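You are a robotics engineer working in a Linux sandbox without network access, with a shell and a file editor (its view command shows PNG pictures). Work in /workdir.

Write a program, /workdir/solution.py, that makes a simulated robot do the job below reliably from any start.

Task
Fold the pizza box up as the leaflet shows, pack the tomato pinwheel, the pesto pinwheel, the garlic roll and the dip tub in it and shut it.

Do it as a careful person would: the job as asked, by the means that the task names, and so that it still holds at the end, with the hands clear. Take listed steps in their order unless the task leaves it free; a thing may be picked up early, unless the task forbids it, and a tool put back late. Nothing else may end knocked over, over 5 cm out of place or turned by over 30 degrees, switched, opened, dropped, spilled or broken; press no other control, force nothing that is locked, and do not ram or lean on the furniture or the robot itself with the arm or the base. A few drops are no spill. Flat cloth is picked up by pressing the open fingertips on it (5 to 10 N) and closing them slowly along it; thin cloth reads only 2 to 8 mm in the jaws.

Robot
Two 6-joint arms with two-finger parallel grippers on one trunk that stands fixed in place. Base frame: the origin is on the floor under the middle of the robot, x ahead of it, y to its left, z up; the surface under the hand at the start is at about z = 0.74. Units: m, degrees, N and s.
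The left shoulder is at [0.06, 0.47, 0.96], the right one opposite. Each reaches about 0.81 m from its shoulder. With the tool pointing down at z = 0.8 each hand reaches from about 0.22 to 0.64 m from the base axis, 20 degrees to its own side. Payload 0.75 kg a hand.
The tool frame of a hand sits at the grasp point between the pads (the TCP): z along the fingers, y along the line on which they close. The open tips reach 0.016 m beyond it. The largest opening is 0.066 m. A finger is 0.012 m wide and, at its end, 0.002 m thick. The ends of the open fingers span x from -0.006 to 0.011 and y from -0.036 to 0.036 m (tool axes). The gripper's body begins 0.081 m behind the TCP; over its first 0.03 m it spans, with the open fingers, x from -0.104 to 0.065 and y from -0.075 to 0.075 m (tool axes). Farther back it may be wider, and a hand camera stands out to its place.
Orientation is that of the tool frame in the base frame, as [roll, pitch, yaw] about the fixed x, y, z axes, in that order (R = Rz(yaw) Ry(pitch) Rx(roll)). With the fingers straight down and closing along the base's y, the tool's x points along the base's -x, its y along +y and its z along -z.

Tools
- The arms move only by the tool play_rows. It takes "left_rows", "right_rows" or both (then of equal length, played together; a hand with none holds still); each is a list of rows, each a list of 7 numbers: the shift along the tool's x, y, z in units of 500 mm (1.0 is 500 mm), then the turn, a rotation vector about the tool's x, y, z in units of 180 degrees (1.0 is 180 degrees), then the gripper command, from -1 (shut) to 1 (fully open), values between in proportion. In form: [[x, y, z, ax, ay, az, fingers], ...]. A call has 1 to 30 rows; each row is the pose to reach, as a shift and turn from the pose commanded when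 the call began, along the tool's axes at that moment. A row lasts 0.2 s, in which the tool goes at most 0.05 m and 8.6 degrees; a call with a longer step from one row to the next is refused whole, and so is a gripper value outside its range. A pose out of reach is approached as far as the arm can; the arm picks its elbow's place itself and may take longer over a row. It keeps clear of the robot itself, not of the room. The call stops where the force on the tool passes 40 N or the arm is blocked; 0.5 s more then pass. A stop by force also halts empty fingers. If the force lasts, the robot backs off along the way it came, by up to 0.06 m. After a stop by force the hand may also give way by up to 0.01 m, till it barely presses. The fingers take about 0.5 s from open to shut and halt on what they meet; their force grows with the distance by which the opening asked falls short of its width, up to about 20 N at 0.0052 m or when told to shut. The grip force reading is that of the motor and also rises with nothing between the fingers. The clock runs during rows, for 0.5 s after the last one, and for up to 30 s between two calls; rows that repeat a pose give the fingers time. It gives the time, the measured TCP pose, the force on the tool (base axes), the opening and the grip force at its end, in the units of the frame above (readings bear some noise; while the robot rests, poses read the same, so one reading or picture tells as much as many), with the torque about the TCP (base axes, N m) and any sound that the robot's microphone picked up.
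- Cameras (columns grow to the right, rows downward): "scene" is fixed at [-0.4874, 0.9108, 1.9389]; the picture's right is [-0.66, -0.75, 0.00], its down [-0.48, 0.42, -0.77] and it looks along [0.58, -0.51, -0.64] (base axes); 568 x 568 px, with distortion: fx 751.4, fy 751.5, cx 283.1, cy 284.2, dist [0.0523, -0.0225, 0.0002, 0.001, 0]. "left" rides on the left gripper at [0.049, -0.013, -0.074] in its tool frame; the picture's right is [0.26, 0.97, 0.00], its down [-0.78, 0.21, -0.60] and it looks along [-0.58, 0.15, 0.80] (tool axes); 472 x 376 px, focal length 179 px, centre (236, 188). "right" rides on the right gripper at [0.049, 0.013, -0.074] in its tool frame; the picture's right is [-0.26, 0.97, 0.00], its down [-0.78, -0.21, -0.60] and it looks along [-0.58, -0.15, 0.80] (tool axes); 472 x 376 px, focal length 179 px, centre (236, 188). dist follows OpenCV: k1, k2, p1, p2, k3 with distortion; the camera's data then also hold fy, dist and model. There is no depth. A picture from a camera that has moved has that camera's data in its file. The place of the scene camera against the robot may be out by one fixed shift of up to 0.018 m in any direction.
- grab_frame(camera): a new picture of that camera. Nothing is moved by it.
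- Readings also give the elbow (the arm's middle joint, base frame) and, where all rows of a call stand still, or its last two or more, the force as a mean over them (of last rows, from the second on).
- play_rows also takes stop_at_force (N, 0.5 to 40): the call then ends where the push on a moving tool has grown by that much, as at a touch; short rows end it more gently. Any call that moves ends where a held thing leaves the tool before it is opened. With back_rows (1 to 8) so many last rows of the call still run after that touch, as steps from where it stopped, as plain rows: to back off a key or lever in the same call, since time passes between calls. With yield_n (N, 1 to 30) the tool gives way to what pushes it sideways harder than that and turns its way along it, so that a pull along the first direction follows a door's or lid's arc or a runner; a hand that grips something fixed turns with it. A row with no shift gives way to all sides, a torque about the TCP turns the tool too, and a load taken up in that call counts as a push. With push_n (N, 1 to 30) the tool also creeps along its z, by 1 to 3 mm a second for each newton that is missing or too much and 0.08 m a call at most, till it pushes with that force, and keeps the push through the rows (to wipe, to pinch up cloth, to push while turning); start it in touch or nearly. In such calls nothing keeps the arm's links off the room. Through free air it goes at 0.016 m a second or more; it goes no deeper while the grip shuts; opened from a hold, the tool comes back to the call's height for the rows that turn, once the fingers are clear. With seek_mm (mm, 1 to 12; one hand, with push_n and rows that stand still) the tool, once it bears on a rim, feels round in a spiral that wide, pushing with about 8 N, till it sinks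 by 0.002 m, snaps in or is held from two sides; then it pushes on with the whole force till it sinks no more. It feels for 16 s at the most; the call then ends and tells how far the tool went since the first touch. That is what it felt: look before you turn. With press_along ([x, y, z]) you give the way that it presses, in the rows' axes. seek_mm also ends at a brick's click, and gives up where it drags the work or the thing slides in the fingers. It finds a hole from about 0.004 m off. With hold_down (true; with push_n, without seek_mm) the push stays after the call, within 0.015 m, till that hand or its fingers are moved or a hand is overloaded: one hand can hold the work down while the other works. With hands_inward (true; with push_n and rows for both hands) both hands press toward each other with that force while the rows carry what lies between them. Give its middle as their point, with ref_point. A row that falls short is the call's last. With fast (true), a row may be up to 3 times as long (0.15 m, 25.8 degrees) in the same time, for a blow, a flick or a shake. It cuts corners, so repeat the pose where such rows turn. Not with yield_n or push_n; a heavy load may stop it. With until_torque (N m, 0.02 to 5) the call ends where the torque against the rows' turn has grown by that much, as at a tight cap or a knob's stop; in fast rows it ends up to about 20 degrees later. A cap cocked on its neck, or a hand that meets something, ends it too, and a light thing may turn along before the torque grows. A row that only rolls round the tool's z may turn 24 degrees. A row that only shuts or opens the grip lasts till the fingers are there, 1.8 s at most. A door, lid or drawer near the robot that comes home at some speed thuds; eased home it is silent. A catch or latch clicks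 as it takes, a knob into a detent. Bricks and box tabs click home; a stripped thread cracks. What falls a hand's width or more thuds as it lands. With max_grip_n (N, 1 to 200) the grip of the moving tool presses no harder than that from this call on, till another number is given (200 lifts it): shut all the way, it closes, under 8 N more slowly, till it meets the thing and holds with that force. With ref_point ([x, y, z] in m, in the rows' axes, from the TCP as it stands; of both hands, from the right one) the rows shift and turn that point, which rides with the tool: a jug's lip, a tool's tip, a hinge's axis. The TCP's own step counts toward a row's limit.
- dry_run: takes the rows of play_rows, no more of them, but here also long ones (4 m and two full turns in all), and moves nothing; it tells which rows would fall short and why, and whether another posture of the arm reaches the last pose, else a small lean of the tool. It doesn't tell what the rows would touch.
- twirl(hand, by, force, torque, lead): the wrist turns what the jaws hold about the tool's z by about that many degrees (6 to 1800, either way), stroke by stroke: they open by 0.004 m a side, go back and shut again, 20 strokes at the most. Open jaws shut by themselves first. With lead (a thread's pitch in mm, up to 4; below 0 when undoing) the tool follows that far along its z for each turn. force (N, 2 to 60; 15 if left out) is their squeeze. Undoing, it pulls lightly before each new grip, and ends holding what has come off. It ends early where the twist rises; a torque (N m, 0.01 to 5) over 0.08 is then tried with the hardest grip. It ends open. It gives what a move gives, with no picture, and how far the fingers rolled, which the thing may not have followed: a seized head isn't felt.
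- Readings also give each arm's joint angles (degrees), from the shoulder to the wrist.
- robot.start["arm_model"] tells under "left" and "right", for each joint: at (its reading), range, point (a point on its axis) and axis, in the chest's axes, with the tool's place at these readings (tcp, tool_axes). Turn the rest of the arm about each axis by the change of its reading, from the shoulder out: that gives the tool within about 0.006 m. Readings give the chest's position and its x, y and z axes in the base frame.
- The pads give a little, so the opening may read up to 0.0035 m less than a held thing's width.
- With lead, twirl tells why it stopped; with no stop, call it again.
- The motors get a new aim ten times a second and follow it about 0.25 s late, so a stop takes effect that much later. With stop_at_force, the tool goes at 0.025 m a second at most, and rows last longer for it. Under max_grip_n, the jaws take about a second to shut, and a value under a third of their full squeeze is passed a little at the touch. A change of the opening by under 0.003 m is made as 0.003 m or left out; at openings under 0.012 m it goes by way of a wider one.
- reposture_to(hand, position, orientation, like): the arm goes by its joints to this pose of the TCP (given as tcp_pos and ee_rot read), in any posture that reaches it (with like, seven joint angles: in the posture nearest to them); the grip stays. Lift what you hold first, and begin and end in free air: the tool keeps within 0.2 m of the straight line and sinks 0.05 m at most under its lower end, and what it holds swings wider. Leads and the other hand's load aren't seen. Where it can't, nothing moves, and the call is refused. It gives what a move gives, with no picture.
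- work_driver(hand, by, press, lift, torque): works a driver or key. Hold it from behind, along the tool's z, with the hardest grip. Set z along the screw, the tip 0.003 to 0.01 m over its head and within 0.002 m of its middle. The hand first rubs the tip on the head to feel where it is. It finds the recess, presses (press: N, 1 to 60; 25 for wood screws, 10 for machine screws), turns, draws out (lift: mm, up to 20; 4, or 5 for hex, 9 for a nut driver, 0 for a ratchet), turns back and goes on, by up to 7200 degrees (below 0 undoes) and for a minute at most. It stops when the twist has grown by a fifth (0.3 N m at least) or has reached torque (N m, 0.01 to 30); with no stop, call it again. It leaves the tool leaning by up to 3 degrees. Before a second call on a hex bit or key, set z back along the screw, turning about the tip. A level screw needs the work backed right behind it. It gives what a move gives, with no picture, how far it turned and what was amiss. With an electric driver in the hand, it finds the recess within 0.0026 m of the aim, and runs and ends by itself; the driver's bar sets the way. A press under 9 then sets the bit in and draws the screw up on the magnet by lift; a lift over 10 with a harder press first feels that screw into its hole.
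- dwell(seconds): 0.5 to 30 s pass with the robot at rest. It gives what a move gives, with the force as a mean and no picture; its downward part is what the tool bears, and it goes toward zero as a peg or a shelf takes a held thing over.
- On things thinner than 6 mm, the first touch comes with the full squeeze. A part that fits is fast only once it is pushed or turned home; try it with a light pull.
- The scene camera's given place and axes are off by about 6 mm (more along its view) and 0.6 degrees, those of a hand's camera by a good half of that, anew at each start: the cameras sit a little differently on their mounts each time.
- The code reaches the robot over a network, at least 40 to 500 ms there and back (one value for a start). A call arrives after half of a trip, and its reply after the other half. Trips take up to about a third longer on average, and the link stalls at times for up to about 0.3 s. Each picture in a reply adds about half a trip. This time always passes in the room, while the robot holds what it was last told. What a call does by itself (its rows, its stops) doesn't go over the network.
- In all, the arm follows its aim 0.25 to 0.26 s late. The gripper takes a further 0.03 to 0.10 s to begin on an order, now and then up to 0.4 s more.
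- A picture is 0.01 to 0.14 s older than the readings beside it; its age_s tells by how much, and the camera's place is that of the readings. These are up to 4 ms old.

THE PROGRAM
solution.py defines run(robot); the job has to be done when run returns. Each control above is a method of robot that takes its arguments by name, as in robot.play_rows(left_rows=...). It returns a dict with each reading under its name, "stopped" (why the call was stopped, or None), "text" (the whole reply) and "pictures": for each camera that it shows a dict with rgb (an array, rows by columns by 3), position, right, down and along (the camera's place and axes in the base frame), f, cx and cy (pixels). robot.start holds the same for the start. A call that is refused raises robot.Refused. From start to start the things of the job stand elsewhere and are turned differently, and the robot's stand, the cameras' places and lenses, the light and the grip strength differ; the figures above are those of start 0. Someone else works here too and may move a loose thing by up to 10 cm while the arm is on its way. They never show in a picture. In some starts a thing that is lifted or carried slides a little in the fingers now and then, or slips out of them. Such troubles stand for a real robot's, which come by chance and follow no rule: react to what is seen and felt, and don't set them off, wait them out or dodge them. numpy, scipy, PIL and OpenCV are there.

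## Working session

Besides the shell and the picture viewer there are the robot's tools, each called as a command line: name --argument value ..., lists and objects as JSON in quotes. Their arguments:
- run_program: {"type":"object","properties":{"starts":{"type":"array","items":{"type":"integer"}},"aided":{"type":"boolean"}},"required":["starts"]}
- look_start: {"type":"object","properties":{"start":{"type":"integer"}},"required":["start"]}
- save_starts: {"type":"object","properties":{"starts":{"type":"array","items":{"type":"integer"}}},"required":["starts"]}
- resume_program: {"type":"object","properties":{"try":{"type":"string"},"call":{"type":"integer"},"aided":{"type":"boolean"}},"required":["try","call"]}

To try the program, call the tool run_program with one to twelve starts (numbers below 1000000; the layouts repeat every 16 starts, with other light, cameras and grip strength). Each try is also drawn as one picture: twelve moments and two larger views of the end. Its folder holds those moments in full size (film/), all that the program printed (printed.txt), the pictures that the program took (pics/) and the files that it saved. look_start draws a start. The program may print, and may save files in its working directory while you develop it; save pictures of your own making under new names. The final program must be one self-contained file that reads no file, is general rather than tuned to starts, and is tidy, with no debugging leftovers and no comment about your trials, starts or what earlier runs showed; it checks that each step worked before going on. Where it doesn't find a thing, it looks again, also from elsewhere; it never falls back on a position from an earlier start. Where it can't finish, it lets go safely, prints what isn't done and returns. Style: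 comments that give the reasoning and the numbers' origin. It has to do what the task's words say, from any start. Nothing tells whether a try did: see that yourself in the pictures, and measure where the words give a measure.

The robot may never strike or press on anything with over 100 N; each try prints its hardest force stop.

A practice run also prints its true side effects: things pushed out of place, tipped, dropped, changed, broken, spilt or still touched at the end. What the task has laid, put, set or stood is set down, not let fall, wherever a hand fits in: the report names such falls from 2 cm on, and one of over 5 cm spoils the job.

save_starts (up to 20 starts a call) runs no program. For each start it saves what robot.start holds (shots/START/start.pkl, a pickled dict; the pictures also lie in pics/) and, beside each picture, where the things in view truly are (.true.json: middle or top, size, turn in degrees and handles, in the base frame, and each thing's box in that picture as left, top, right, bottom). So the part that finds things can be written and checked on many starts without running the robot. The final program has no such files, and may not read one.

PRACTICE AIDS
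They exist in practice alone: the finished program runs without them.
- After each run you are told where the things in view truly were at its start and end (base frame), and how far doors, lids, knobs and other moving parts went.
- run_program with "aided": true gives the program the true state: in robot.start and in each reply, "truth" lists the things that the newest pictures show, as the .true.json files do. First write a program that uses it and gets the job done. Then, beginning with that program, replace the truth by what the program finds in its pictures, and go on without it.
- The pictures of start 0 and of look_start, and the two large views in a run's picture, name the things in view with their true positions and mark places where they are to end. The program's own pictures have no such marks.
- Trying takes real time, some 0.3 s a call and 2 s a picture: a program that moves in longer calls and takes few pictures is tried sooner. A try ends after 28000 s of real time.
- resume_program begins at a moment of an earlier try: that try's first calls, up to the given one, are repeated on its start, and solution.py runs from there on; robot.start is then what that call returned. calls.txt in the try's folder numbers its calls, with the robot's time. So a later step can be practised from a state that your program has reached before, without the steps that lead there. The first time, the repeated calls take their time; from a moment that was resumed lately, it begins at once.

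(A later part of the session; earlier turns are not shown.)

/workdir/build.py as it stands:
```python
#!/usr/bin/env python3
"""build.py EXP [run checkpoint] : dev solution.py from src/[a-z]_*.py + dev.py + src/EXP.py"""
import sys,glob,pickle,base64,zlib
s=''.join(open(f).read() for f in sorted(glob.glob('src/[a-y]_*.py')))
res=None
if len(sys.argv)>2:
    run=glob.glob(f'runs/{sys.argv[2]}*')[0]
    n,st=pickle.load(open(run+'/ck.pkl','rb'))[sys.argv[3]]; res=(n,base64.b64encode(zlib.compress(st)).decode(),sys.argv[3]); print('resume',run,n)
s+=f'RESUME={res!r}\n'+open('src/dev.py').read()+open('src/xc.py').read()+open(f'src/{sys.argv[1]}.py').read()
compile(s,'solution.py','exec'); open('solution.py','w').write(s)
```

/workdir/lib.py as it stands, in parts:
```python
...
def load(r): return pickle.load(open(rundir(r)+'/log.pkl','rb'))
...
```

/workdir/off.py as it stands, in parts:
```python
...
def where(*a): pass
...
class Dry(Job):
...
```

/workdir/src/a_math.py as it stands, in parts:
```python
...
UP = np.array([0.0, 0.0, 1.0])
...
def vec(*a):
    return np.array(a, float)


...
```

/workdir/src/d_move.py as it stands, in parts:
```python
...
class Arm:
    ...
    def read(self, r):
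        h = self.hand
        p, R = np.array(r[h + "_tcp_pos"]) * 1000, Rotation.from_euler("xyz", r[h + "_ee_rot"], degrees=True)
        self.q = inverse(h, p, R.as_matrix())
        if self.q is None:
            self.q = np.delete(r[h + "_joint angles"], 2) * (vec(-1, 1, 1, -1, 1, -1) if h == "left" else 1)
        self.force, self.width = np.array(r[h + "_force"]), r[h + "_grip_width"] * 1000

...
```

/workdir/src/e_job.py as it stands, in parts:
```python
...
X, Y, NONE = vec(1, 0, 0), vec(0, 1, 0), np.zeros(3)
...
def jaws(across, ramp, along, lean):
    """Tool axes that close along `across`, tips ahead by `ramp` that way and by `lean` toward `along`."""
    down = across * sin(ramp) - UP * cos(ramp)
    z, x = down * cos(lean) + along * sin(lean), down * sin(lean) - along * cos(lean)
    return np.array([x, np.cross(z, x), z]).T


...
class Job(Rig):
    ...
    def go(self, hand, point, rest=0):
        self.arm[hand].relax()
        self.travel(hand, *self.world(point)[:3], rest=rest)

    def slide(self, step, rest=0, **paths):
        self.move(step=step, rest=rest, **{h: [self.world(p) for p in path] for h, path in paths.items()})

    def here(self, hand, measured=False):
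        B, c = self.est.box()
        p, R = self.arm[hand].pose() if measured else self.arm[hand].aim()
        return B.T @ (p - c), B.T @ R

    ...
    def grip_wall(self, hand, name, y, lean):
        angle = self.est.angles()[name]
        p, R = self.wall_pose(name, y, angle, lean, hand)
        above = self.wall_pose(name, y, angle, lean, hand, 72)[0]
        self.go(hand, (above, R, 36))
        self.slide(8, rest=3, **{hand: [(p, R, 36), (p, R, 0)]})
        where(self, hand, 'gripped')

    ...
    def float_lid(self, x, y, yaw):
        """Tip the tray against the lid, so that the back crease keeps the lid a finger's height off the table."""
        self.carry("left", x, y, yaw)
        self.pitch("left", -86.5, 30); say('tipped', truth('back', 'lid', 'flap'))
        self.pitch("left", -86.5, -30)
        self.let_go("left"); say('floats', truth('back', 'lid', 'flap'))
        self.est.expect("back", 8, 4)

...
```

```bash
cd /workdir; cat src/e_job.py
```

```text
# ---------------------------------------------------------------- folding

X, Y, NONE = vec(1, 0, 0), vec(0, 1, 0), np.zeros(3)
# Each hand leans away from its own shoulder; that adds reach and keeps the two hands apart.
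AWAY = {"left": -Y, "right": Y}


def jaws(across, ramp, along, lean):
    """Tool axes that close along `across`, tips ahead by `ramp` that way and by `lean` toward `along`."""
    down = across * sin(ramp) - UP * cos(ramp)
    z, x = down * cos(lean) + along * sin(lean), down * sin(lean) - along * cos(lean)
    return np.array([x, np.cross(z, x), z]).T


def tip_drop(R):
    """How far the lowest corner of a fingertip (10 by 2 mm) hangs under its middle."""
    return 5 * abs(R[2, 0]) + 2 * abs(R[2, 1])


def kept(angle):
    """The angle that a crease springs back to: it keeps 55 % of a bend, and loses 63 degrees at most."""
    return max(0.0, 0.55 * angle - 4)


class Hook:
    """The flat inner face of one open finger, as a ramp under a flap's edge. All in the box frame."""

    def __init__(self, hand, crease, out, lengths, ramp, along, lean):
        self.hand, self.crease, self.out, self.lengths = hand, vec(*crease, CARD / 2), out, np.atleast_1d(lengths)
        self.R = jaws(-out, ramp, along, lean)
        self.middle = (-out * cos(ramp) + UP * sin(ramp)) * OPEN / 2
        # The inner face itself slopes by 4 degrees.
        self.slope = 86 - ramp

    def at(self, out, up, push=NONE):
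        p = self.crease + self.out * out
        p[2] = max(up, tip_drop(self.R))
        return p + self.middle, self.R, OPEN, push

    def bending(self, angles, force, depth=13):
        """The pose that holds the flap at these angles, one a crease, the tip `depth` past its edge."""
        slopes = np.cumsum(angles)
        angle, face = slopes[-1], max(slopes[-1], self.slope)
        out = self.lengths @ cos(slopes) + CARD / 2 * sin(angle) - depth * cos(face)
        up = self.lengths @ sin(slopes) + CARD / 2 * (1 - cos(angle)) - depth * sin(face)
        return self.at(out, up, (UP * cos(angle) - self.out * sin(angle)) * force)

    def path(self, start, end, force=0.0, count=8):
        return [self.bending(a, force * min(1, a / 70)) for a in np.linspace(start, end, count)]


class Job(Rig):
    # ---- moves in the box frame

    def world(self, point):
        B, c = self.est.box()
        return (c + B @ point[0], B @ point[1]) + tuple(point[2:3]) + tuple(B @ f for f in point[3:])

    def go(self, hand, point, rest=0):
        self.arm[hand].relax()
        self.travel(hand, *self.world(point)[:3], rest=rest)

    def slide(self, step, rest=0, **paths):
        self.move(step=step, rest=rest, **{h: [self.world(p) for p in path] for h, path in paths.items()})

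    def here(self, hand, measured=False):
        B, c = self.est.box()
        p, R = self.arm[hand].pose() if measured else self.arm[hand].aim()
        return B.T @ (p - c), B.T @ R

    def lift(self, hand, by=60):
        arm = self.arm[hand]
        p, R = arm.aim()
        arm.trim = np.zeros(6)
        self.move(step=12, **{hand: [(p, R, arm.gap, NONE), (p + UP * 10, R), (p + UP * by, R)]})

    def stance(self, hand, paths, avoid=()):
        """Of some paths in the box frame, the one with most room for the hand's body and a well bent wrist."""
        arm, other = self.arm[hand], self.arm[OTHER[hand]]
        swept = [balls(other.hand, other.goal, other.gap)]
        swept += [balls(other.hand, other.joints_for(*self.world(p)[:2]), p[2]) for p in avoid]
        swept, best, self.shape = np.concatenate(swept), None, self.est.panels()
        for path in paths:
            points = [self.world(p)[:3] for p in path]
            if not all(arm.reaches(p, R) for p, R, _ in points):
                continue
            joints = np.array([arm.joints_for(p, R) for p, R, _ in points])
            if abs(np.diff(joints, axis=0)).max(initial=0) > 60:
                continue
            terms = []
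            for q, (_, _, gap) in zip(joints, points):
                b = balls(hand, q, gap)
                terms.append([apart(b, swept), *self.distances(b[8:]).values(), 3 * (q[4] - 12), 5 * (69 - q[1]),
                              2 * (q[2] - 20), 130 - abs(q[3]), 2 * (168 - abs(q[5]))])
            terms = np.min(terms, 0)
            score = -np.exp(-terms / 12).sum()
            if best is None or score > best[0]:
                best = score, path, terms
        if best is None:
            raise Trouble(f"the {hand} hand can't reach the box")
        say('stance', hand, best[1][0][0], best[1][0][1][:, 2] * 100, best[2])
        return best[1]

    def hold(self, hand, spots, avoid=(), force=15):
        """Pin the card to the table with shut fingertips, out of the way of the other hand's path."""
        B, c = self.est.box()
        points = []
        for x, y in spots:
            away = B.T @ (c - SHOULDER[hand]) + [x, y, 0]
            for swerve, lean, roll in product((-60, -30, 0, 30, 60), (15, 27, 39, 50), (-90, -45, 0, 45, 90)):
                R = tool(atan2(away[1], away[0]) + swerve, lean, roll)
                points.append([(vec(x, y, CARD + tip_drop(R)), R, 0)])
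        p, R, _ = self.stance(hand, points, avoid)[0]
        self.go(hand, (p + UP * 20, R, 0))
        self.slide(6, **{hand: [(p, R), (p, R, 0, -UP * force)]})

    def survey(self, *names):
        return [self.est.update(self.look(name)) for name in names or ("scene", "left", "right")]

    # ---- steps

    def drag(self, x, y, yaw):
        B, c = self.est.box()
        Q, to = Rz(yaw) @ B.T, vec(x, y, c[2])
        spots = {"left": (vec(-10, 50, 4), tool(-55, 25), 4), "right": (vec(30, -200, 4), tool(35, 10), 8)}
        paths = {}
        for hand, (p, R, force) in spots.items():
            p = c + B @ p
            self.travel(hand, p + UP * 30, R, 0)
            paths[hand] = (p, to + Q @ (p - c), R, force)
        self.move(step=6, **{h: [(p, R), (p, R, 0, -UP * f)] for h, (p, _, R, f) in paths.items()})
        rows = np.ceil(max(norm(b - a) for a, b, _, _ in paths.values()) / 6)
        tracks = {}
        for hand, (a, b, R, f) in paths.items():
            push = f * (0.5 * unit(b - a) - UP)
            tracks[hand] = [(self.arm[hand].joints_for(c + (to - c) * k + Rz(wrap(yaw - atan2(B[1, 0], B[0, 0])) * k) @ (a - c), R), 0, push)
                            for k in np.arange(1, rows + 1) / rows]
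        self.play(tracks)
        self.est.x[BOX_AT:BOX_AT + 2], self.est.x[BOX_AT + 3] = (x, y), yaw
        self.est.shaken(8, 4)
        self.move(step=12, **{h: [(b, R, 0, NONE), (b + UP * 80, R, OPEN)] for h, (_, b, R, _) in paths.items()})

    def get_under(self, hook, depth=14):
        """The flap is in the air: straddle its edge from above, then slide one finger beneath it."""
        n = hook.lengths.sum()
        self.slide(8, **{hook.hand: [hook.at(n + 14, 25), hook.at(n + 8, 0), hook.at(n - depth, 0)]})

    def sweep(self, hook, name, start, end, force):
        hand = hook.hand
        self.slide(5, **{hand: hook.path(start, end, force, 16)})
        self.settle(hand)
        where(self, hand, 'swept'); say(truth(), self.room(hand, self.arm[hand].q, 66))
        self.arm[hand].trim = np.zeros(6)
        self.slide(8, **{hand: hook.path(end, kept(end) - 12)})
        self.est.expect(name, kept(end), 8)
        self.lift(hand, 50)

    def far_side(self):
        hook = Hook("left", (81.5, 50), X, 50, 30, -Y, 45)
        self.go("left", hook.at(66, 55))
        R = jaws(X, -10, Y, 20)
        self.go("right", (vec(-124, -30, 30), R, 0))
        self.slide(4, right=[(vec(-124, -30, 4), R), (vec(-124, -30, -3), R, 0, -1.5 * UP)])
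        say('seesaw', truth())
        self.get_under(hook); say('under', truth())
        self.slide(2, right=[(vec(-124, -30, 8), R, 0, NONE)])
        self.lift("right", 40); say('let go', truth())
        self.hold("right", [(15, -15), (10, -35), (0, 0)], hook.path(20, 140))
        self.est.expect("far", 18, 8)
        self.est.shaken(5, 2)
        say(self.survey()); cmp(self)
        self.sweep(hook, "far", 20, 140, 3.5)
        self.lift("right")

    def wall_pose(self, name, y, angle, lean, hand, up=30):
        s = 1 if name == "far" else -1
        return vec(s * (81.5 + up * cos(angle)), y, CARD / 2 + up * sin(angle)), jaws(-s * X, 90 - angle, AWAY[hand], lean)

    def grip_wall(self, hand, name, y, lean):
        angle = self.est.angles()[name]
        p, R = self.wall_pose(name, y, angle, lean, hand)
        above = self.wall_pose(name, y, angle, lean, hand, 72)[0]
        self.go(hand, (above, R, 36))
        self.slide(8, rest=3, **{hand: [(p, R, 36), (p, R, 0)]})
        where(self, hand, 'gripped')

    def carry(self, hand, x, y, yaw):
        """Slide the gripped box over the table."""
        point, push = self.here(hand), self.arm[hand].push
        self.slide(7, **{hand: [point + (0, NONE)]})
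        self.est.x[BOX_AT:BOX_AT + 2], self.est.x[BOX_AT + 3] = (x, y), yaw
        self.est.shaken(4, 3)
        self.slide(7, **{hand: [point, point + (0, push)]})

    def pitch(self, hand, about, by):
        """Turn the gripped box about the line y = about on the table; the front rises for by > 0."""
        (p, R), pivot = self.here(hand), vec(0, about, 0)
        self.slide(4, **{hand: [(pivot + Rx(by) @ (p - pivot), Rx(by) @ R)]})

    def let_go(self, hand):
        p, R = self.here(hand)
        self.slide(8, **{hand: [(p, R, 30), (p + UP * 50, R)]})

    def near_side(self):
        self.grip_wall("left", "far", 35, 35)
        self.carry("left", 418, -35, 8)
        hook = Hook("right", (-81.5, -35), -X, 50, 30, Y, 0)
        self.go("right", hook.at(66, 55))
        say(self.survey()); cmp(self)
        self.pitch("left", -340, 6); say('rocked', truth())
        self.get_under(hook); say('under', truth())
        self.pitch("left", -340, -6)
        self.let_go("left"); say('let go', truth())
        self.hold("left", [(-15, 20), (-10, 40), (0, 0), (10, 20)], hook.path(20, 140))
        self.est.expect("near", 18, 8)
        self.est.shaken(5, 2)
        say(self.survey()); cmp(self)
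        self.sweep(hook, "near", 20, 140, 3.5)

    def ear(self, hand, side, end):
        """Pinch the ear from above and turn it about its crease; the grip keeps the soft side upright."""
        name, s, e = f"{side} {end} ear", (1 if side == "far" else -1), (1 if end == "front" else -1)
        now = self.est.angles()

        def grip(wall, angle, flip, lean, gap=0, out=0):
            R, t = fold({side: wall, name: angle})[name]
            z, y = -s * X * cos(lean) + e * Y * sin(lean), flip * UP
            axes = fold({side: 87, name: angle})[name][0] @ np.array([np.cross(y, z), y, z]).T
            return R @ vec(s * (116 + out), e * 115, CARD / 2) + t, axes, gap

        def path(flip, lean):
            turned = [grip(85, a, flip, lean) for a in np.linspace(now[name], 156, 11)]
            return [grip(now[side], now[name], flip, lean, 34, out) for out in (34, 0)] + turned

        points = self.stance(hand, [path(*way) for way in product((1, -1), (-16, -8, 0, 8, 16))])
        self.go(hand, points[0])
        self.slide(8, rest=3, **{hand: [points[1], points[1][:2] + (0,)]})
        where(self, hand, 'gripped'); say(truth(side, name))
        self.slide(12, rest=1, **{hand: points[2:]})
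        where(self, hand, 'turned'); say(truth(side, name))
        p, R, _ = points[-5]
        self.slide(12, **{hand: points[-2:-6:-1] + [(p, R, 30), (p + UP * 40, R)]})
        self.est.expect(name, kept(156), 8)

    def upright(self, hand, name, to, force):
        """Turn the gripped side about its crease and bear down on it."""
        s, (p, R) = (1 if name == "far" else -1), self.here(hand)
        now = atan2(-R[2, 2], -s * R[0, 2])
        Q, pivot = Ry(-s * (to - now)), vec(s * 81.5, 0, CARD / 2)
        self.slide(4, **{hand: [(pivot + Q @ (p - pivot), Q @ R, 0, -UP * force)]})
        self.est.expect(name, to, 3)

    def front_lift(self):
        hook = Hook("left", (FX, 86.5), Y, vec(50, 7.1, 48.4), 35, X, 0)
        self.upright("right", "far", 90, 0)
        self.go("left", hook.at(122, 60))
        say(self.survey()); cmp(self)
        self.pitch("right", -340, 4.5); say('rocked', truth())
        self.get_under(hook); say('under', truth())
        self.pitch("right", -340, -4.5)
        self.upright("right", "far", 90, 10); say('down', truth())

    def front_raise(self):
        hook = Hook("left", (FX, 86.5), Y, vec(50, 7.1, 48.4), 35, X, 0)
        for part in (np.linspace(10, 30, 3), np.linspace(40, 60, 3), np.linspace(70, 90, 3)):
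            self.slide(6, left=[hook.bending((a, 5, 5), min(1.5, a / 20)) for a in part])
            where(self, 'left', 'raised'); say(truth('front', 'top', 'inner'))
        self.slide(8, left=[hook.bending((a, 0, 0), 0) for a in (85, 70, 55, 40)] + [hook.at(150, 90)])
        self.est.expect("front", kept(90), 8)
        say(self.survey()); cmp(self)

    def front_over(self):
        self.lift("left", 50)
        self.carry("right", 385, -85, 15)
        say(self.survey()); cmp(self)
        R = jaws(-Y, 35, X, 0)
        back = (Y * cos(35) - UP * sin(35)) * OPEN / 2
        now = self.est.angles()["front"]
        first = lead(now, 0, 0, 0)[0]
        self.slide(8, left=[(first + back + vec(0, 45, 60), R, OPEN), (first + back + vec(0, 35, 15), R, OPEN), (first + back + vec(0, 25, 0), R, OPEN)])
        path = []
        for angles in ((60, 4, 4, 1), (75, 5, 5, 1.5), (91, 8, 8, 2), (91, 25, 12, 3), (91, 45, 13, 3), (91, 62, 14, 3)):
            p, push = lead(*angles, 9)
            path.append((p + back, R, OPEN, push))
        self.slide(5, left=path)
        where(self, 'left', 'over'); say(truth())

    def front_roll(self):
        outer, path = vec(FX, 88, 15), []
        for top, inner in ((76, 14), (88, 16), (92, 30), (92, 45), (92, 60), (85, 78), (80, 95)):
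            p, push = lead(90, top, inner, 4, 9)
            d = p - outer
            R = jaws(-Y, np.clip(atan2(d[2], -d[1]), 0, 38), X, 0)
            path.append((outer + R[:, 1] * (d @ R[:, 1]) / 2, R, min(OPEN, abs(d @ R[:, 1])) * (inner < 85), push * UP - 2 * Y))
        self.slide(8, left=path, rest=4)
        where(self, 'left', 'pinched'); say(truth())
        p, R = self.here("left")
        self.slide(3, rest=2, left=[(p, Rx(-9) @ R, 0, NONE), (p, Rx(-9) @ R), (p, Rx(3) @ R)])
        self.slide(8, left=[(p, R, 30), (p + UP * 55, R)])
        for name, angle in (("front", 89.5), ("top", 80), ("inner", 99), ("near", 89), ("far front ear", 90), ("near front ear", 90)):
            self.est.expect(name, angle, 0.5)
        p, R = vec(0, 82, 53), jaws(X, 0, -Y, 15)
        self.go("left", (p + 15 * UP, R, 0))
        self.slide(4, rest=3, left=[(p, R), (p, R, 0, -24 * UP)])
        self.lift("left"); say(truth())

    def float_lid(self, x, y, yaw):
        """Tip the tray against the lid, so that the back crease keeps the lid a finger's height off the table."""
        self.carry("left", x, y, yaw)
        self.pitch("left", -86.5, 30); say('tipped', truth('back', 'lid', 'flap'))
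        self.pitch("left", -86.5, -30)
        self.let_go("left"); say('floats', truth('back', 'lid', 'flap'))
        self.est.expect("back", 8, 4)

    def lid_flap(self, name, end):
        s = {"far wing": 1, "near wing": -1, "flap": 0}[name]
        hand = "left" if s < 0 else "right"
        if s:
            hooks = [Hook(hand, (s * 77.3, -225), s * X, 40.7, 30, s * Y, lean) for lean in (0, 15, 30, 40, 50)]
            spots = [(-s * x, y) for x in (20, 40) for y in ((-165, -190, -215) if s > 0 else (-235, -260))]
        else:
            hooks = [Hook(hand, (0, -299), -Y, 41.3, 30, X, lean) for lean in (-30, -15, 0, 15, 30)]
            spots = [(0, -170), (0, -190), (0, -210)]
        paths = [[h.at(56, 55), h.at(48, 0)] + h.path(30, end, 0, 4) for h in hooks]
        best = self.stance(hand, paths)
        hook = hooks[[p is best for p in paths].index(True)]
        self.go(hand, hook.at(56, 65))
        say(self.survey()); cmp(self)
        self.slide(8, **{hand: [hook.at(55, 35), hook.at(50, 0), hook.at(29, 0)]}); say('under', truth('back', name))
        self.est.expect("back", 0, 1)
        self.hold(OTHER[hand], spots, hook.path(20, end))
        self.est.expect(name, 22, 8)
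        self.est.shaken(5, 2)
        say(self.survey()); cmp(self)
        self.sweep(hook, name, 22, end, 4.5)
        self.lift(OTHER[hand])
        self.est.expect("back", 8, 4)


FX = 42


def lead(front, top, inner, force, depth=14):
    """Where the leading fingertip bears on the inner wall, and the push there."""
    R, t = fold({"front": front, "top": top, "inner": inner})["inner"]
    return R @ vec(FX, 192 - depth, -1.5) + t, R[:, 2] * force
```

```bash
cd /workdir; cat src/dev.py src/xc.py src/x2.py src/x3.py off.py lib.py
```

```text
# ---- dev helpers
import pickle, base64, time, traceback, zlib
np.set_printoptions(precision=1, suppress=True, linewidth=220)
_LOG=[]; _TXT=open('log.txt','w'); _ST={'calls':0,'truth':{}, 'ck':{}}
SHORT={'right side':'near','left side':'far','right front ear':'near front ear','left front ear':'far front ear','right back ear':'near back ear','left back ear':'far back ear','front wall':'front','wall top':'top','inner wall':'inner','back wall':'back','lid':'lid','lid flap':'flap','right lid wing':'near wing','left lid wing':'far wing'}
def say(*a):
    print(f"[{_ST['calls']}]",*[round(float(x),1) if isinstance(x,(float,np.floating)) else {k:round(float(v)) for k,v in x.items()} if isinstance(x,dict) else x for x in a],file=_TXT,flush=True)
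class Spy:
    def __init__(s,r):
        s.r=r; s.start=r.start; s.Refused=r.Refused; s.note(r.start)
    def note(s,d):
        for t in d.get('truth',[]) or []:
            n=t['name'].replace('pizza box ',''); t=dict(t); t['call']=_ST['calls']; _ST['truth'][SHORT.get(n,n)]=t
    def __getattr__(s,n):
        def f(**k):
            d=getattr(s.r,n)(**k); _ST['calls']+=1; s.note(d)
            if n=='play_rows': _ST['rows']=len(k.get('left_rows') or k.get('right_rows'))
            e={a:b for a,b in d.items() if a not in('pictures','text')}; e['fn']=n; e['call']=_ST['calls']
            e['pictures']={c:{a:b for a,b in p.items() if a!='rgb'} for c,p in d.get('pictures',{}).items()}
            rig=_ST.get('rig')
            if rig: e['x']=rig.est.x.copy(); e['arm']={h:(a.goal.copy(),a.way.copy(),a.sent,a.q.copy()) for h,a in rig.arm.items()}
            if n=='grab_frame' and rig: e['C']=rig.est.C.astype(np.float64); e['jpg']=cv2.imencode('.png',d['pictures'][k['camera']]['rgb'])[1]
            _LOG.append(e)
            ex=[l for l in d.get('text','').split('\n') if not l.startswith(('left','right','time','chest','taken'))]
            ex=[l for l in ex if not l.startswith('stops so far')]
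            if d.get('stopped') or any(ex): say('   !!',n,d.get('stopped'),ex)
            return d
        return f
def truth(*names):
    T=_ST['truth']; o=[]
    for n in names or [k for k in NAMES if k in T]:
        if n in T and 'now' in T[n]:
            if names or abs(T[n]['now'])>.5: o.append(f"{n}={T[n]['now']:.0f}"+('' if _ST['calls']-T[n]['call']<3 else '(old)'))
    b=T.get('pizza box')
    if b: o.append(f"box {np.array(b['centre'])*1000} {wrap(b['yaw']+180)} tilt {b.get('tilt')}"+('' if _ST['calls']-b['call']<3 else '(old)'))
    return ' '.join(o)
def checkpoint(rig,name):
    r=rig.robot; rig.robot=None
    _ST['ck'][name]=(_ST['calls'],pickle.dumps(rig.state() if hasattr(rig,'state') else {k:v for k,v in vars(rig).items() if k not in('arm','est','robot','reply','shape')}|{'arm':{h:{k:v for k,v in vars(a).items() if k!='est'} for h,a in rig.arm.items()},'est':vars(rig.est)})); rig.robot=r
    say('== checkpoint',name,'call',_ST['calls'],'t',rig.reply.get('time'))
def restore(rig):
    if RESUME is None: return False
    _ST['calls']=RESUME[0]; S=pickle.loads(zlib.decompress(base64.b64decode(RESUME[1])))
    vars(rig.est).update(S.pop('est'))
    for h,a in S.pop('arm').items(): vars(rig.arm[h]).update(a)
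    vars(rig).update(S); rig.reply=rig.robot.start; return True
def dump():
    pickle.dump(_LOG,open('log.pkl','wb')); pickle.dump(_ST['ck'],open('ck.pkl','wb'))
def where(rig,h,tag=''):
    B,c=rig.est.box(); a=rig.arm[h]; p=B.T@(a.pose()[0]-c); g=B.T@(a.aim()[0]-c)
    say(tag,h,'tip',p,'off',p-g,'F',B.T@a.force,'w',a.width,'rows',_ST.get('rows'))
def run(robot):
    try: main(Spy(robot))
    except Exception: say('\n'.join(l for l in traceback.format_exc().split('\n') if not l.strip().startswith(('~','^')))[-900:]); print('CRASH')
    finally: dump()
def stages(rig,*steps):
    restore(rig); on=RESUME is None or RESUME[2] not in [n for n,_ in steps]
    for n,f in steps:
        if on: f(); checkpoint(rig,n)
        elif n==RESUME[2]: on=True
def calib(rig):
    b=_ST['truth']['pizza box']; e=rig.est
    e.x[BOX_AT:BOX_AT+2]=np.array(b['centre'][:2])*1000; e.x[BOX_AT+3]=wrap(b['yaw']+180)
    for h in HANDS: rig.anchor(h,*PARK[h])
    say('scene',e.update(rig.look('scene')))
    for h,s in(('right',-1),('left',1)):
        for y,x,z,az,lean,roll in [(110,-30,130,55,0,0),(60,-70,90,20,25,-40),(60,30,90,90,25,40),(0,-40,70,50,35,60),(20,40,70,50,35,-60),(100,-90,60,45,5,70),(90,60,60,45,15,-50)]:
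            B,c=e.box(); p=c+B@vec(x,y*s-(40 if s<0 else 0),z); R=tool(-s*az,lean,roll*s)
            try: rig.travel(h,p,R,66,rest=1)
            except Trouble as t: say(t); continue
            e.update(rig.look(h))
        rig.travel(h,*PARK[h],66)
def cmp(rig):
    e=rig.est; T=_ST['truth']; b=T['pizza box']; A=e.angles()
    d=e.x[BOX_AT:BOX_AT+4][[0,1,3]]; t=np.r_[np.array(b['centre'][:2])*1000,wrap(b['yaw']+180)]
    say('   est',d,'err',d-t,' '.join(f"{n}={A[n]:.0f}/{T[n]['now']:.0f}" for n in NAMES if n in T and 'now' in T[n] and max(abs(A[n]),abs(T[n]['now']))>2))
def main(robot):
    j=_ST['rig']=Job(robot); e=j.est
    def drag():
        j.drag(352,-32,8); say(j.survey()); cmp(j)
    def far(): j.far_side(); say(j.survey()); cmp(j)
    def near(): j.near_side(); say(j.survey()); cmp(j)
    def back():
        j.lift('left'); j.grip_wall('left','far',45,45); j.carry('left',395,-40,3)
        for s in ('near','far'):
            say(j.survey()); cmp(j)
            j.ear('right',s,'back')
        j.carry('left',395,-35,10); j.let_go('left'); say(j.survey()); cmp(j)
    def fore():
        j.travel('left',*PARK['left'],66); j.grip_wall('right','far',-40,45)
        for s in ('near','far'):
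            say(j.survey()); cmp(j)
            j.ear('left',s,'front')
        j.carry('right',410,-120,15); say(j.survey()); cmp(j)
    stages(j,('dragged',drag),('far',far),('near',near),('back',back),('fore',fore),('lift',j.front_lift),('raise',j.front_raise),('over',j.front_over),('roll',j.front_roll))
def main(robot):
    j=_ST['rig']=Job(robot)
    def floats():
        for name, angle in (("front", 89.5), ("top", 80), ("inner", 99), ("near", 89), ("far", 89), ("far front ear", 90), ("near front ear", 90), ("far back ear", 81), ("near back ear", 81)):
            j.est.expect(name, angle, 0.5)
        j.carry('right',420,-30,0); j.let_go('right'); j.travel('right',*PARK['right'],66)
        say(j.survey()); cmp(j)
        j.grip_wall('left','far',20,45); j.float_lid(440,50,-8)
    def fw(): j.lid_flap('far wing',175); j.travel('right',*PARK['right'],66); say(truth())
    def nw(): j.lid_flap('near wing',175); j.travel('left',*PARK['left'],66); say(truth())
    def fl(): j.lid_flap('flap',108); say(truth())
    stages(j,('floats',floats),('fw',fw),('nw',nw),('flap',fl))
from lib import *
def say(*a): pass
def truth(*a): return ''
def where(*a): pass
def cmp(*a): pass
def clr(*a): pass
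import lib
lib.say,lib.truth,lib.where,lib.cmp=say,truth,where,cmp
class FakeRobot:
    start={'time':0}
    for h in HANDS:
        start[h+'_tcp_pos']=PARK[h][0]/1000; start[h+'_ee_rot']=Rotation.from_matrix(PARK[h][1]).as_euler('xyz',degrees=True); start[h+'_force']=[0,0,0]; start[h+'_grip_width']=.066
class Dry(Job):
    quiet=False; worst=(99,'')
    def __init__(s,x,y,yaw,**ang):
        super().__init__(FakeRobot()); s.est.x[BOX_AT:BOX_AT+2]=x,y; s.est.x[BOX_AT+3]=yaw; s.reply={}
        for k,v in ang.items(): s.est.expect(k.replace('_',' '),v,1)
    def survey(s,*a,**k): return []
    def settle(s,*a,**k): pass
    def play(s,tracks,**o):
        import inspect
        st=[f.function for f in inspect.stack()[1:7]]; st=[f for f in st if f not in('move','slide','travel','<module>','go','<lambda>')][:2]
        s.shape=s.est.panels()
        for h,t in tracks.items():
            a=s.arm[h]; Q=np.array([r[0] for r in t]); rs=[s.room(h,r[0],r[1]) for r in t]
            m={k:round(min(r[k] for r in rs)) for k in rs[0]}
            bb=min(body(s,h,r[0],r[1]) for r in t)
            warn=[f'{k}={v}' for k,v in m.items() if k not in('box','table') and v<15]+[f'body-box={bb:.0f}']*int(bb<10)+[f'q1={Q[:,1].max():.0f}']*int(Q[:,1].max()>66)+[f'q2={Q[:,2].min():.0f}']*int(Q[:,2].min()<35)+[f'q3={abs(Q[:,3]).max():.0f}']*int(abs(Q[:,3]).max()>120)+[f'q4={Q[:,4].min():.0f}']*int(Q[:,4].min()<20)+[f'q5={abs(Q[:,5]).max():.0f}']*int(abs(Q[:,5]).max()>155)
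            s.worst=min(s.worst,(min([v for k,v in m.items() if k not in('box','table')]+[bb+5,3*(Q[:,4].min()-12),5*(69-Q[:,1].max()),2*(Q[:,2].min()-20),135-abs(Q[:,3]).max(),2*(170-abs(Q[:,5]).max())]),h[0]+' '+st[0]+' '+' '.join(warn)))
            if s.quiet<2 and (warn or not s.quiet): print(h[0],'<'.join(st),len(t),np.round(Q[-1]).astype(int),'arm',m['arm'],*warn)
            a.goal=a.q=Q[-1]; a.gap=t[-1][1]; a.width=a.gap
def body(s,h,q,gap):
    b=balls(h,q,gap)[8:]; p,r=b[:,:3],b[:,3]
    return min((p[:,2]-r-740).min(),min((np.linalg.norm((p-t)@R-np.clip((p-t)@R,*PANEL_BLOCK[n]),axis=1)-r).min() for n,(R,t) in s.shape.items()))
def show(j,h,pt):
    p,R,gap=j.world(pt)[:3]; q=inverse(h,p-R@TIP,R); j.shape=j.est.panels()
    if q is None: return 'out of reach'
    return f"{np.round(q).astype(int)} "+' '.join(f'{k}={v:.0f}' for k,v in j.room(h,q,gap).items() if v<60)+f' body={body(j,h,q,gap):.0f}'

def scan(f,poses,most=10,**ang):
    out=[]
    for pose in poses:
        j=Dry(*pose[:3],**ang); j.quiet=2
        try: f(j,*pose[3:]); out.append((round(j.worst[0]),pose,j.worst[1]))
        except Trouble as t: pass
    for o in sorted(out,reverse=True)[:most]: print(*o)
import glob as _g,pickle,sys
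for _f in sorted(_g.glob('/workdir/src/[a-y]_*.py')): exec(compile(open(_f).read(),_f,'exec'))
from mont import mont
np.set_printoptions(precision=1, suppress=True, linewidth=220)
def rundir(r): return sorted(_g.glob(f'/workdir/runs/{r}*'))[0]
def load(r): return pickle.load(open(rundir(r)+'/log.pkl','rb'))
def camof(e):
    (name,p),=e['pictures'].items(); p=dict(p); p['rgb']=cv2.imdecode(e['jpg'],1)
    est=Estimate(); est.x=e['x'].copy(); est.C=e['C'].copy()
    return est,est.place(Camera(name,p,e['arm'][name][3] if name in HANDS else None))
```

View /workdir/v/l.png

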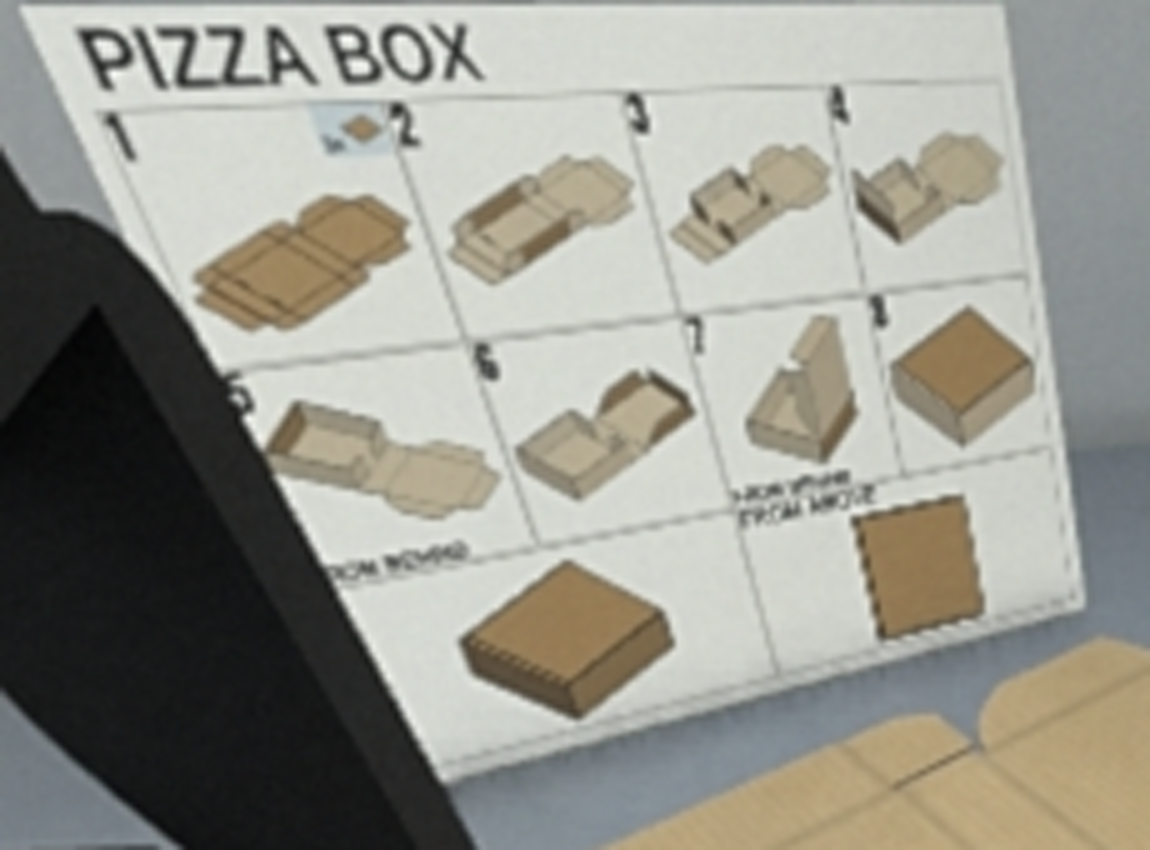

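```bash
cd /workdir; ls runs | tail -5; ls runs/028*; cat runs/028*/log.txt; cat shots/13/pics/*scene*.true.json | python3 -c "
import json,sys
d=json.load(sys.stdin)
for t in (d if isinstance(d,list) else d.get('things',d)): print(json.dumps(t)[:420])"
```

```text
024_start13
025_start13
026_start13
027_start13
028_start13
calls.txt
ck.pkl
film
film.png
log.pkl
log.txt
pics
printed.txt
solution.py
[180] [(128, 153), (60, 62), (137, 138)]
[180]    est [420.1 -30.8  -1.2] err [ 2.1  0.2 -0.2] front=89/90 top=80/80 inner=99/98 far=89/92 far front ear=90/90 far back ear=81/67 near=89/89 near front ear=90/90 near back ear=81/81
[182] gripped left tip [84.9 20.4 30.7] off [ 2.9  0.4 -0.8] F [-2.   2.4  4. ] w 1.8 rows 12
[184] , line 1098, in floats
    j.grip_wall('left','far',20,45); j.float_lid(440,50,-8)
  File "solution.py", line 977, in float_lid
    self.pitch("left", -86.5, 30); say('tipped', truth('back', 'lid', 'flap'))
  File "solution.py", line 865, in pitch
    self.slide(4, **{hand: [(pivot + Rx(by) @ (p - pivot), Rx(by) @ R)]})
  File "solution.py", line 731, in slide
    self.move(step=step, rest=rest, **{h: [self.world(p) for p in path] for h, path in paths.items()})
  File "solution.py", line 595, in move
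    tracks = {h: self.track(h, path, step) for h, path in paths.items()}
  File "solution.py", line 585, in track
    rows.append((arm.joints_for(p0 + (p - p0) * k, R0 @ turn(w * k)), gap0 + (gap - gap0) * k,
  File "solution.py", line 499, in joints_for
    raise Trouble(f"the {self.hand} arm can't reach {np.round(p)} {q}")
<run_path>.Trouble: the left arm can't reach [520.  31. 817.] None

{"name": "pizza box", "centre": [0.416, -0.017, 0.741], "size": [0.163, 0.173, 0.003], "yaw": -172.0, "tilt": 0, "foot_top_z": [0.74, 0.743], "box": [215, 247, 371, 372]}
{"name": "tomato pinwheel", "centre": [0.354, 0.251, 0.764], "size": [0.054, 0.054, 0.024], "yaw": -53.0, "tilt": 0, "foot_top_z": [0.752, 0.776], "box": [178, 436, 224, 476]}
{"name": "pizza box inside", "top": [0.416, -0.019, 0.743], "size": [0.136, 0.136], "yaw": -172.0}
{"name": "pesto pinwheel", "centre": [0.406, 0.321, 0.764], "size": [0.054, 0.054, 0.024], "yaw": 77.0, "tilt": 0, "foot_top_z": [0.752, 0.776]}
{"name": "garlic roll", "centre": [0.473, 0.264, 0.767], "size": [0.051, 0.051, 0.03], "yaw": -83.0, "tilt": 0, "foot_top_z": [0.752, 0.782], "box": [102, 393, 144, 434]}
{"name": "dip tub", "centre": [0.523, 0.335, 0.767], "size": [0.051, 0.051, 0.03], "yaw": -83.0, "tilt": 0, "foot_top_z": [0.752, 0.781]}
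{"name": "serving board", "centre": [0.437, 0.293, 0.746], "size": [0.136, 0.25, 0.012], "yaw": -83.0, "tilt": 0, "foot_top_z": [0.74, 0.752], "box": [59, 367, 243, 552]}
{"name": "pizza box right side", "centre": [0.31, -0.032, 0.741], "moves": "turns", "axis": [-0.15, 0.99, 0.0], "pivot": [0.335, -0.029, 0.741], "now": 0.0, "shut_open": [90.0, 0.0], "box": [317, 287, 401, 387]}
{"name": "pizza box right front ear", "centre": [0.294, 0.079, 0.741], "handles": [[0.295, 0.102, 0.741]], "moves": "turns", "axis": [0.99, 0.15, 0.0], "pivot": [0.297, 0.05, 0.741], "now": -0.0, "shut_open": [90.0, 0.0], "box": [298, 371, 350, 418]}
{"name": "pizza box right back ear", "centre": [0.327, -0.142, 0.741], "handles": [[0.334, -0.163, 0.741]], "moves": "turns", "axis": [-0.99, -0.15, 0.0], "pivot": [0.322, -0.115, 0.741], "now": 0.0, "shut_open": [90.0, 0.0], "box": [371, 263, 410, 299]}
{"name": "pizza box front wall", "centre": [0.399, 0.094, 0.741], "moves": "turns", "axis": [0.99, 0.15, 0.0], "pivot": [0.403, 0.069, 0.741], "now": -0.0, "shut_open": [90.0, 0.0], "box": [194, 325, 317, 402]}
{"name": "pizza box back wall", "centre": [0.432, -0.127, 0.741], "moves": "turns", "axis": [-0.99, -0.15, 0.0], "pivot": [0.428, -0.103, 0.741], "now": -0.0, "shut_open": [90.0, 0.0], "box": [276, 227, 384, 286]}
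{"name": "pizza box wall top", "centre": [0.395, 0.122, 0.741], "moves": "turns", "axis": [0.99, 0.15, 0.0], "pivot": [0.396, 0.118, 0.741], "now": -0.0, "shut_open": [90.0, 0.0], "box": [194, 351, 297, 404]}
{"name": "pizza box inner wall", "centre": [0.391, 0.149, 0.741], "handles": [[0.389, 0.166, 0.741]], "moves": "turns", "axis": [0.99, 0.15, 0.0], "pivot": [0.395, 0.125, 0.741], "now": 0.0, "shut_open": [90.0, 0.0], "box": [176, 355, 294, 433]}
{"name": "pizza box right lid wing", "centre": [0.353, -0.25, 0.741], "handles": [[0.34, -0.264, 0.741]], "moves": "turns", "axis": [-0.15, 0.99, 0.0], "pivot": [0.371, -0.244, 0.741], "now": 0.0, "shut_open": [90.0, 0.0], "box": [383, 201, 441, 262]}
{"name": "pizza box left side", "centre": [0.521, -0.001, 0.741], "moves": "turns", "axis": [0.15, -0.99, 0.0], "pivot": [0.496, -0.005, 0.741], "now": 0.0, "shut_open": [90.0, 0.0], "box": [187, 237, 274, 323]}
```

```bash
cd /workdir; ls runs/028*/film runs/028*/pics | head -40; cat runs/028*/printed.txt | tail -5; cat mont.py
```

```text
runs/028_start13/film:
00_338s.png
01_338s.png
02_357s.png
03_357s.png
04_357s.png
05_378s.png
06_378s.png
07_378s.png
08_378s.png
09_378s.png
10_389s.png
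11_389s.png

runs/028_start13/pics:
225_scene.json
225_scene.png
226_left.json
226_left.png
227_right.json
227_right.png
CRASH
import sys,cv2,numpy as np
def mont(ims,cols):
    h=max(i.shape[0] for i in ims); w=max(i.shape[1] for i in ims)
    rows=(len(ims)+cols-1)//cols
    o=np.zeros((rows*h,cols*w,3),np.uint8)
    for k,i in enumerate(ims):
        o[k//cols*h:k//cols*h+i.shape[0],k%cols*w:k%cols*w+i.shape[1]]=i
    return o
```

View /workdir/runs/028_start13/film.png

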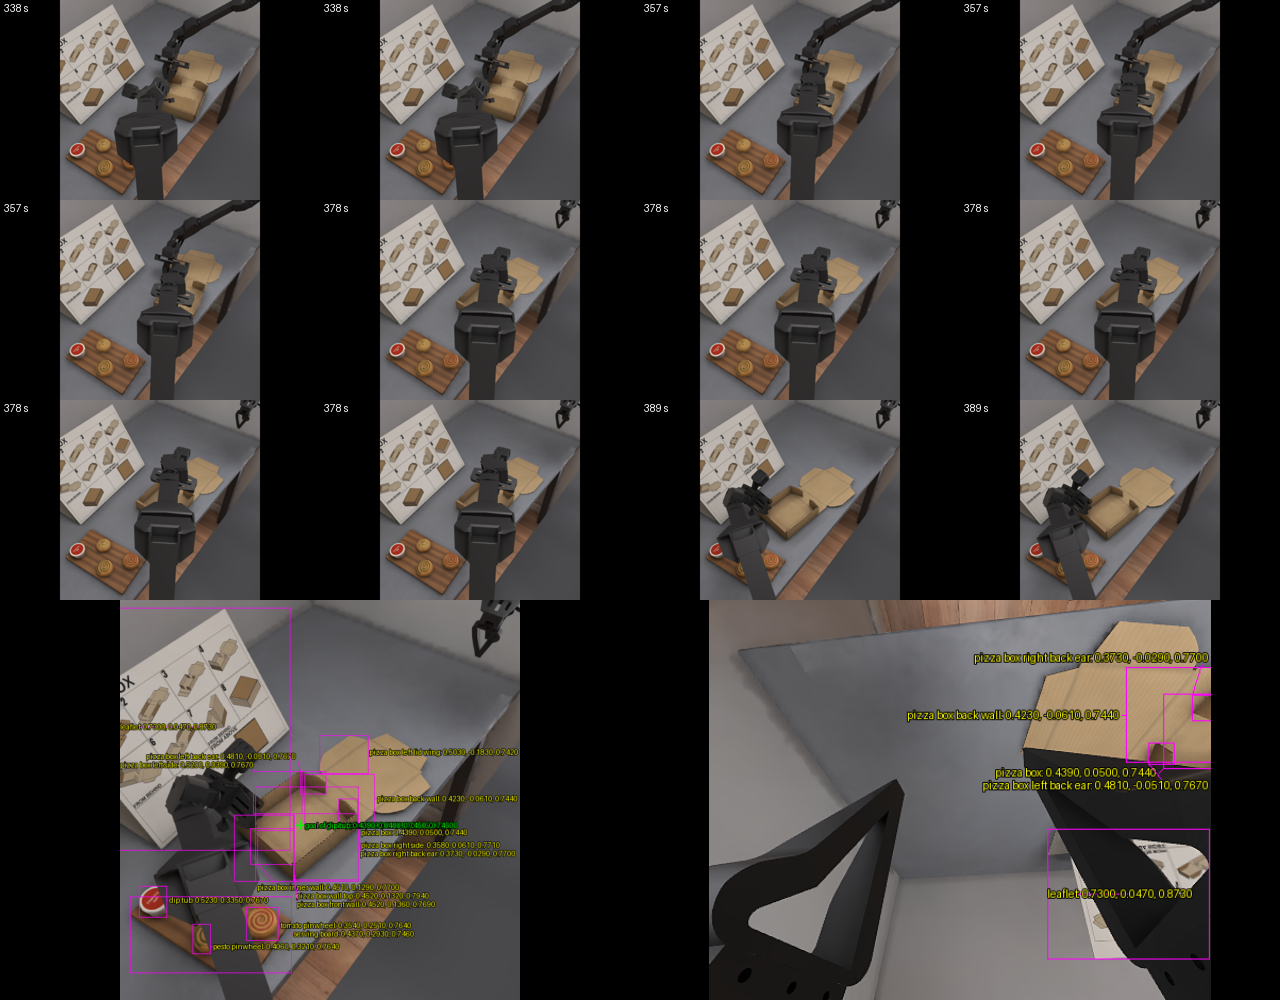

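```bash
cd /workdir; python3 - <<'E'
s=open('src/e_job.py').read()
s=s.replace('''        p, R = self.here(hand)
        self.slide(8, **{hand: [(p, R, 30), (p + UP * 50, R)]})
''','''        p, R = self.here(hand)
        self.slide(8, **{hand: [(p, R, 0, NONE), (p, R, 26), (p + UP * 50, R)]})

    def grip_front(self, x=0, lean=25):
        p, R = vec(x, 83, 32), jaws(Y, 0, X, lean)
        self.go("left", (p + 42 * UP, R, 40))
        self.slide(8, rest=3, left=[(p, R, 40), (p, R, 0)])
        where(self, "left", 'gripped')
''')
open('src/e_job.py','w').write(s)
s=open('src/x3.py').read()
s=s.replace("j.grip_wall('left','far',20,45); j.float_lid(440,50,-8)","j.grip_front(); j.float_lid(440,50,-8)")
open('src/x3.py','w').write(s)
E
cat > t1.py <<'E'
from off import *
A=dict(front=90,top=80,inner=99,far=89,near=89,far_front_ear=90,near_front_ear=90,far_back_ear=81,near_back_ear=81)
j=Dry(420,-30,0,**A); j.grip_front(); j.float_lid(440,50,-8)
E
OMP_NUM_THREADS=1 python3 t1.py; ./build.py x3 027 locked
```

```text
l grip_front 20 [-57  39  80  27  50 -73] arm 329
l grip_front 12 [-57  43  81  30  46 -76] arm 331
l carry<float_lid 2 [-57  43  81  30  46 -76] arm 343
l carry<float_lid 15 [-47  35  97  30  32 -63] arm 343
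l pitch<float_lid 24 [-58  47  63  39  79 -54] arm 305
l pitch<float_lid 24 [-47  35  97  30  32 -63] arm 306
l let_go<float_lid 10 [-47  30  96  26  38 -57] arm 411
resume runs/027_start13 173
```

resume_program --try "027_start13" --call 173 --aided true

```text
start 13: the program ran to its end; ended at 503 s after 66 calls; force stops 0; side effects: none; picture: runs/029_start13/film.png
truly, at the start (base frame, m): pizza box middle [0.416, -0.017, 0.741], turned -172.0 degrees; tomato pinwheel middle [0.354, 0.251, 0.764], turned -53.0 degrees; pizza box inside top [0.416, -0.019, 0.743], turned -172.0 degrees; pesto pinwheel middle [0.406, 0.321, 0.764], turned 77.0 degrees; garlic roll middle [0.473, 0.264, 0.767], turned -83.0 degrees; dip tub middle [0.523, 0.335, 0.767], turned -83.0 degrees; serving board middle [0.437, 0.293, 0.746], turned -83.0 degrees; pizza box right side middle [0.31, -0.032, 0.741], turned to 0.0 degrees (shut 90.0, open 0.0); pizza box right front ear middle [0.294, 0.079, 0.741], turned to -0.0 degrees (shut 90.0, open 0.0); pizza box right back ear middle [0.327, -0.142, 0.741], turned to 0.0 degrees (shut 90.0, open 0.0); pizza box front wall middle [0.399, 0.094, 0.741], turned to -0.0 degrees (shut 90.0, open 0.0); pizza box back wall middle [0.432, -0.127, 0.741], turned to -0.0 degrees (shut 90.0, open 0.0); pizza box wall top middle [0.395, 0.122, 0.741], turned to -0.0 degrees (shut 90.0, open 0.0); pizza box inner wall middle [0.391, 0.149, 0.741], turned to 0.0 degrees (shut 90.0, open 0.0); pizza box right lid wing middle [0.353, -0.25, 0.741], turned to 0.0 degrees (shut 90.0, open 0.0); pizza box left side middle [0.521, -0.001, 0.741], turned to 0.0 degrees (shut 90.0, open 0.0)
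truly, at the end (base frame, m): pizza box middle [0.444, 0.068, 0.741], turned 172.0 degrees; tomato pinwheel middle [0.354, 0.251, 0.764], turned -53.0 degrees; pizza box inside top [0.443, 0.066, 0.743], turned 172.0 degrees; pesto pinwheel middle [0.406, 0.321, 0.764], turned 77.0 degrees; garlic roll middle [0.473, 0.264, 0.767], turned -83.0 degrees; dip tub middle [0.523, 0.335, 0.767], turned -83.0 degrees; pizza box lid middle [0.412, -0.148, 0.741], turned to -0.0 degrees (shut 90.0, open 0.0); pizza box lid flap middle [0.398, -0.249, 0.742], turned to 0.1 degrees (shut 90.0, open 0.0); pizza box back wall middle [0.428, -0.043, 0.741], turned to -0.0 degrees (shut 90.0, open 0.0); pizza box right lid wing middle [0.316, -0.137, 0.742], turned to 0.2 degrees (shut 90.0, open 0.0); pizza box right back ear middle [0.377, -0.011, 0.767], turned to 80.9 degrees (shut 90.0, open 0.0); pizza box left lid wing middle [0.507, -0.165, 0.742], turned to 0.3 degrees (shut 90.0, open 0.0); pizza box left back ear middle [0.484, -0.027, 0.767], turned to 79.2 degrees (shut 90.0, open 0.0); pizza box right side middle [0.362, 0.08, 0.767], turned to 88.7 degrees (shut 90.0, open 0.0); pizza box left side middle [0.524, 0.056, 0.767], turned to 89.8 degrees (shut 90.0, open 0.0); pizza box inner wall middle [0.455, 0.147, 0.768], turned to 100.0 degrees (shut 90.0, open 0.0)
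truly, parts that move: pizza box right side turns from 90 (shut) to 0 (open) degrees: 0 at the start, 0 to 88.9 on the way, 88.7 at the end; pizza box right front ear turns from 90 (shut) to 0 (open) degrees: -0 at the start, -0 to 89.7 on the way, 89.6 at the end; pizza box right back ear turns from 90 (shut) to 0 (open) degrees: 0 at the start, 0 to 81.3 on the way, 80.9 at the end; pizza box front wall turns from 90 (shut) to 0 (open) degrees: -0 at the start, -0 to 90.5 on the way, 89.5 at the end; pizza box back wall turns from 90 (shut) to 0 (open) degrees: -0 at the start, -0.4 to 14.5 on the way, -0 at the end; pizza box wall top turns from 90 (shut) to 0 (open) degrees: -0 at the start, -0 to 81.4 on the way, 79 at the end; pizza box inner wall turns from 90 (shut) to 0 (open) degrees: 0 at the start, 0 to 101.1 on the way, 100 at the end; pizza box right lid wing turns from 90 (shut) to 0 (open) degrees: 0 at the start, 0 to 0.4 on the way, 0.2 at the end
```

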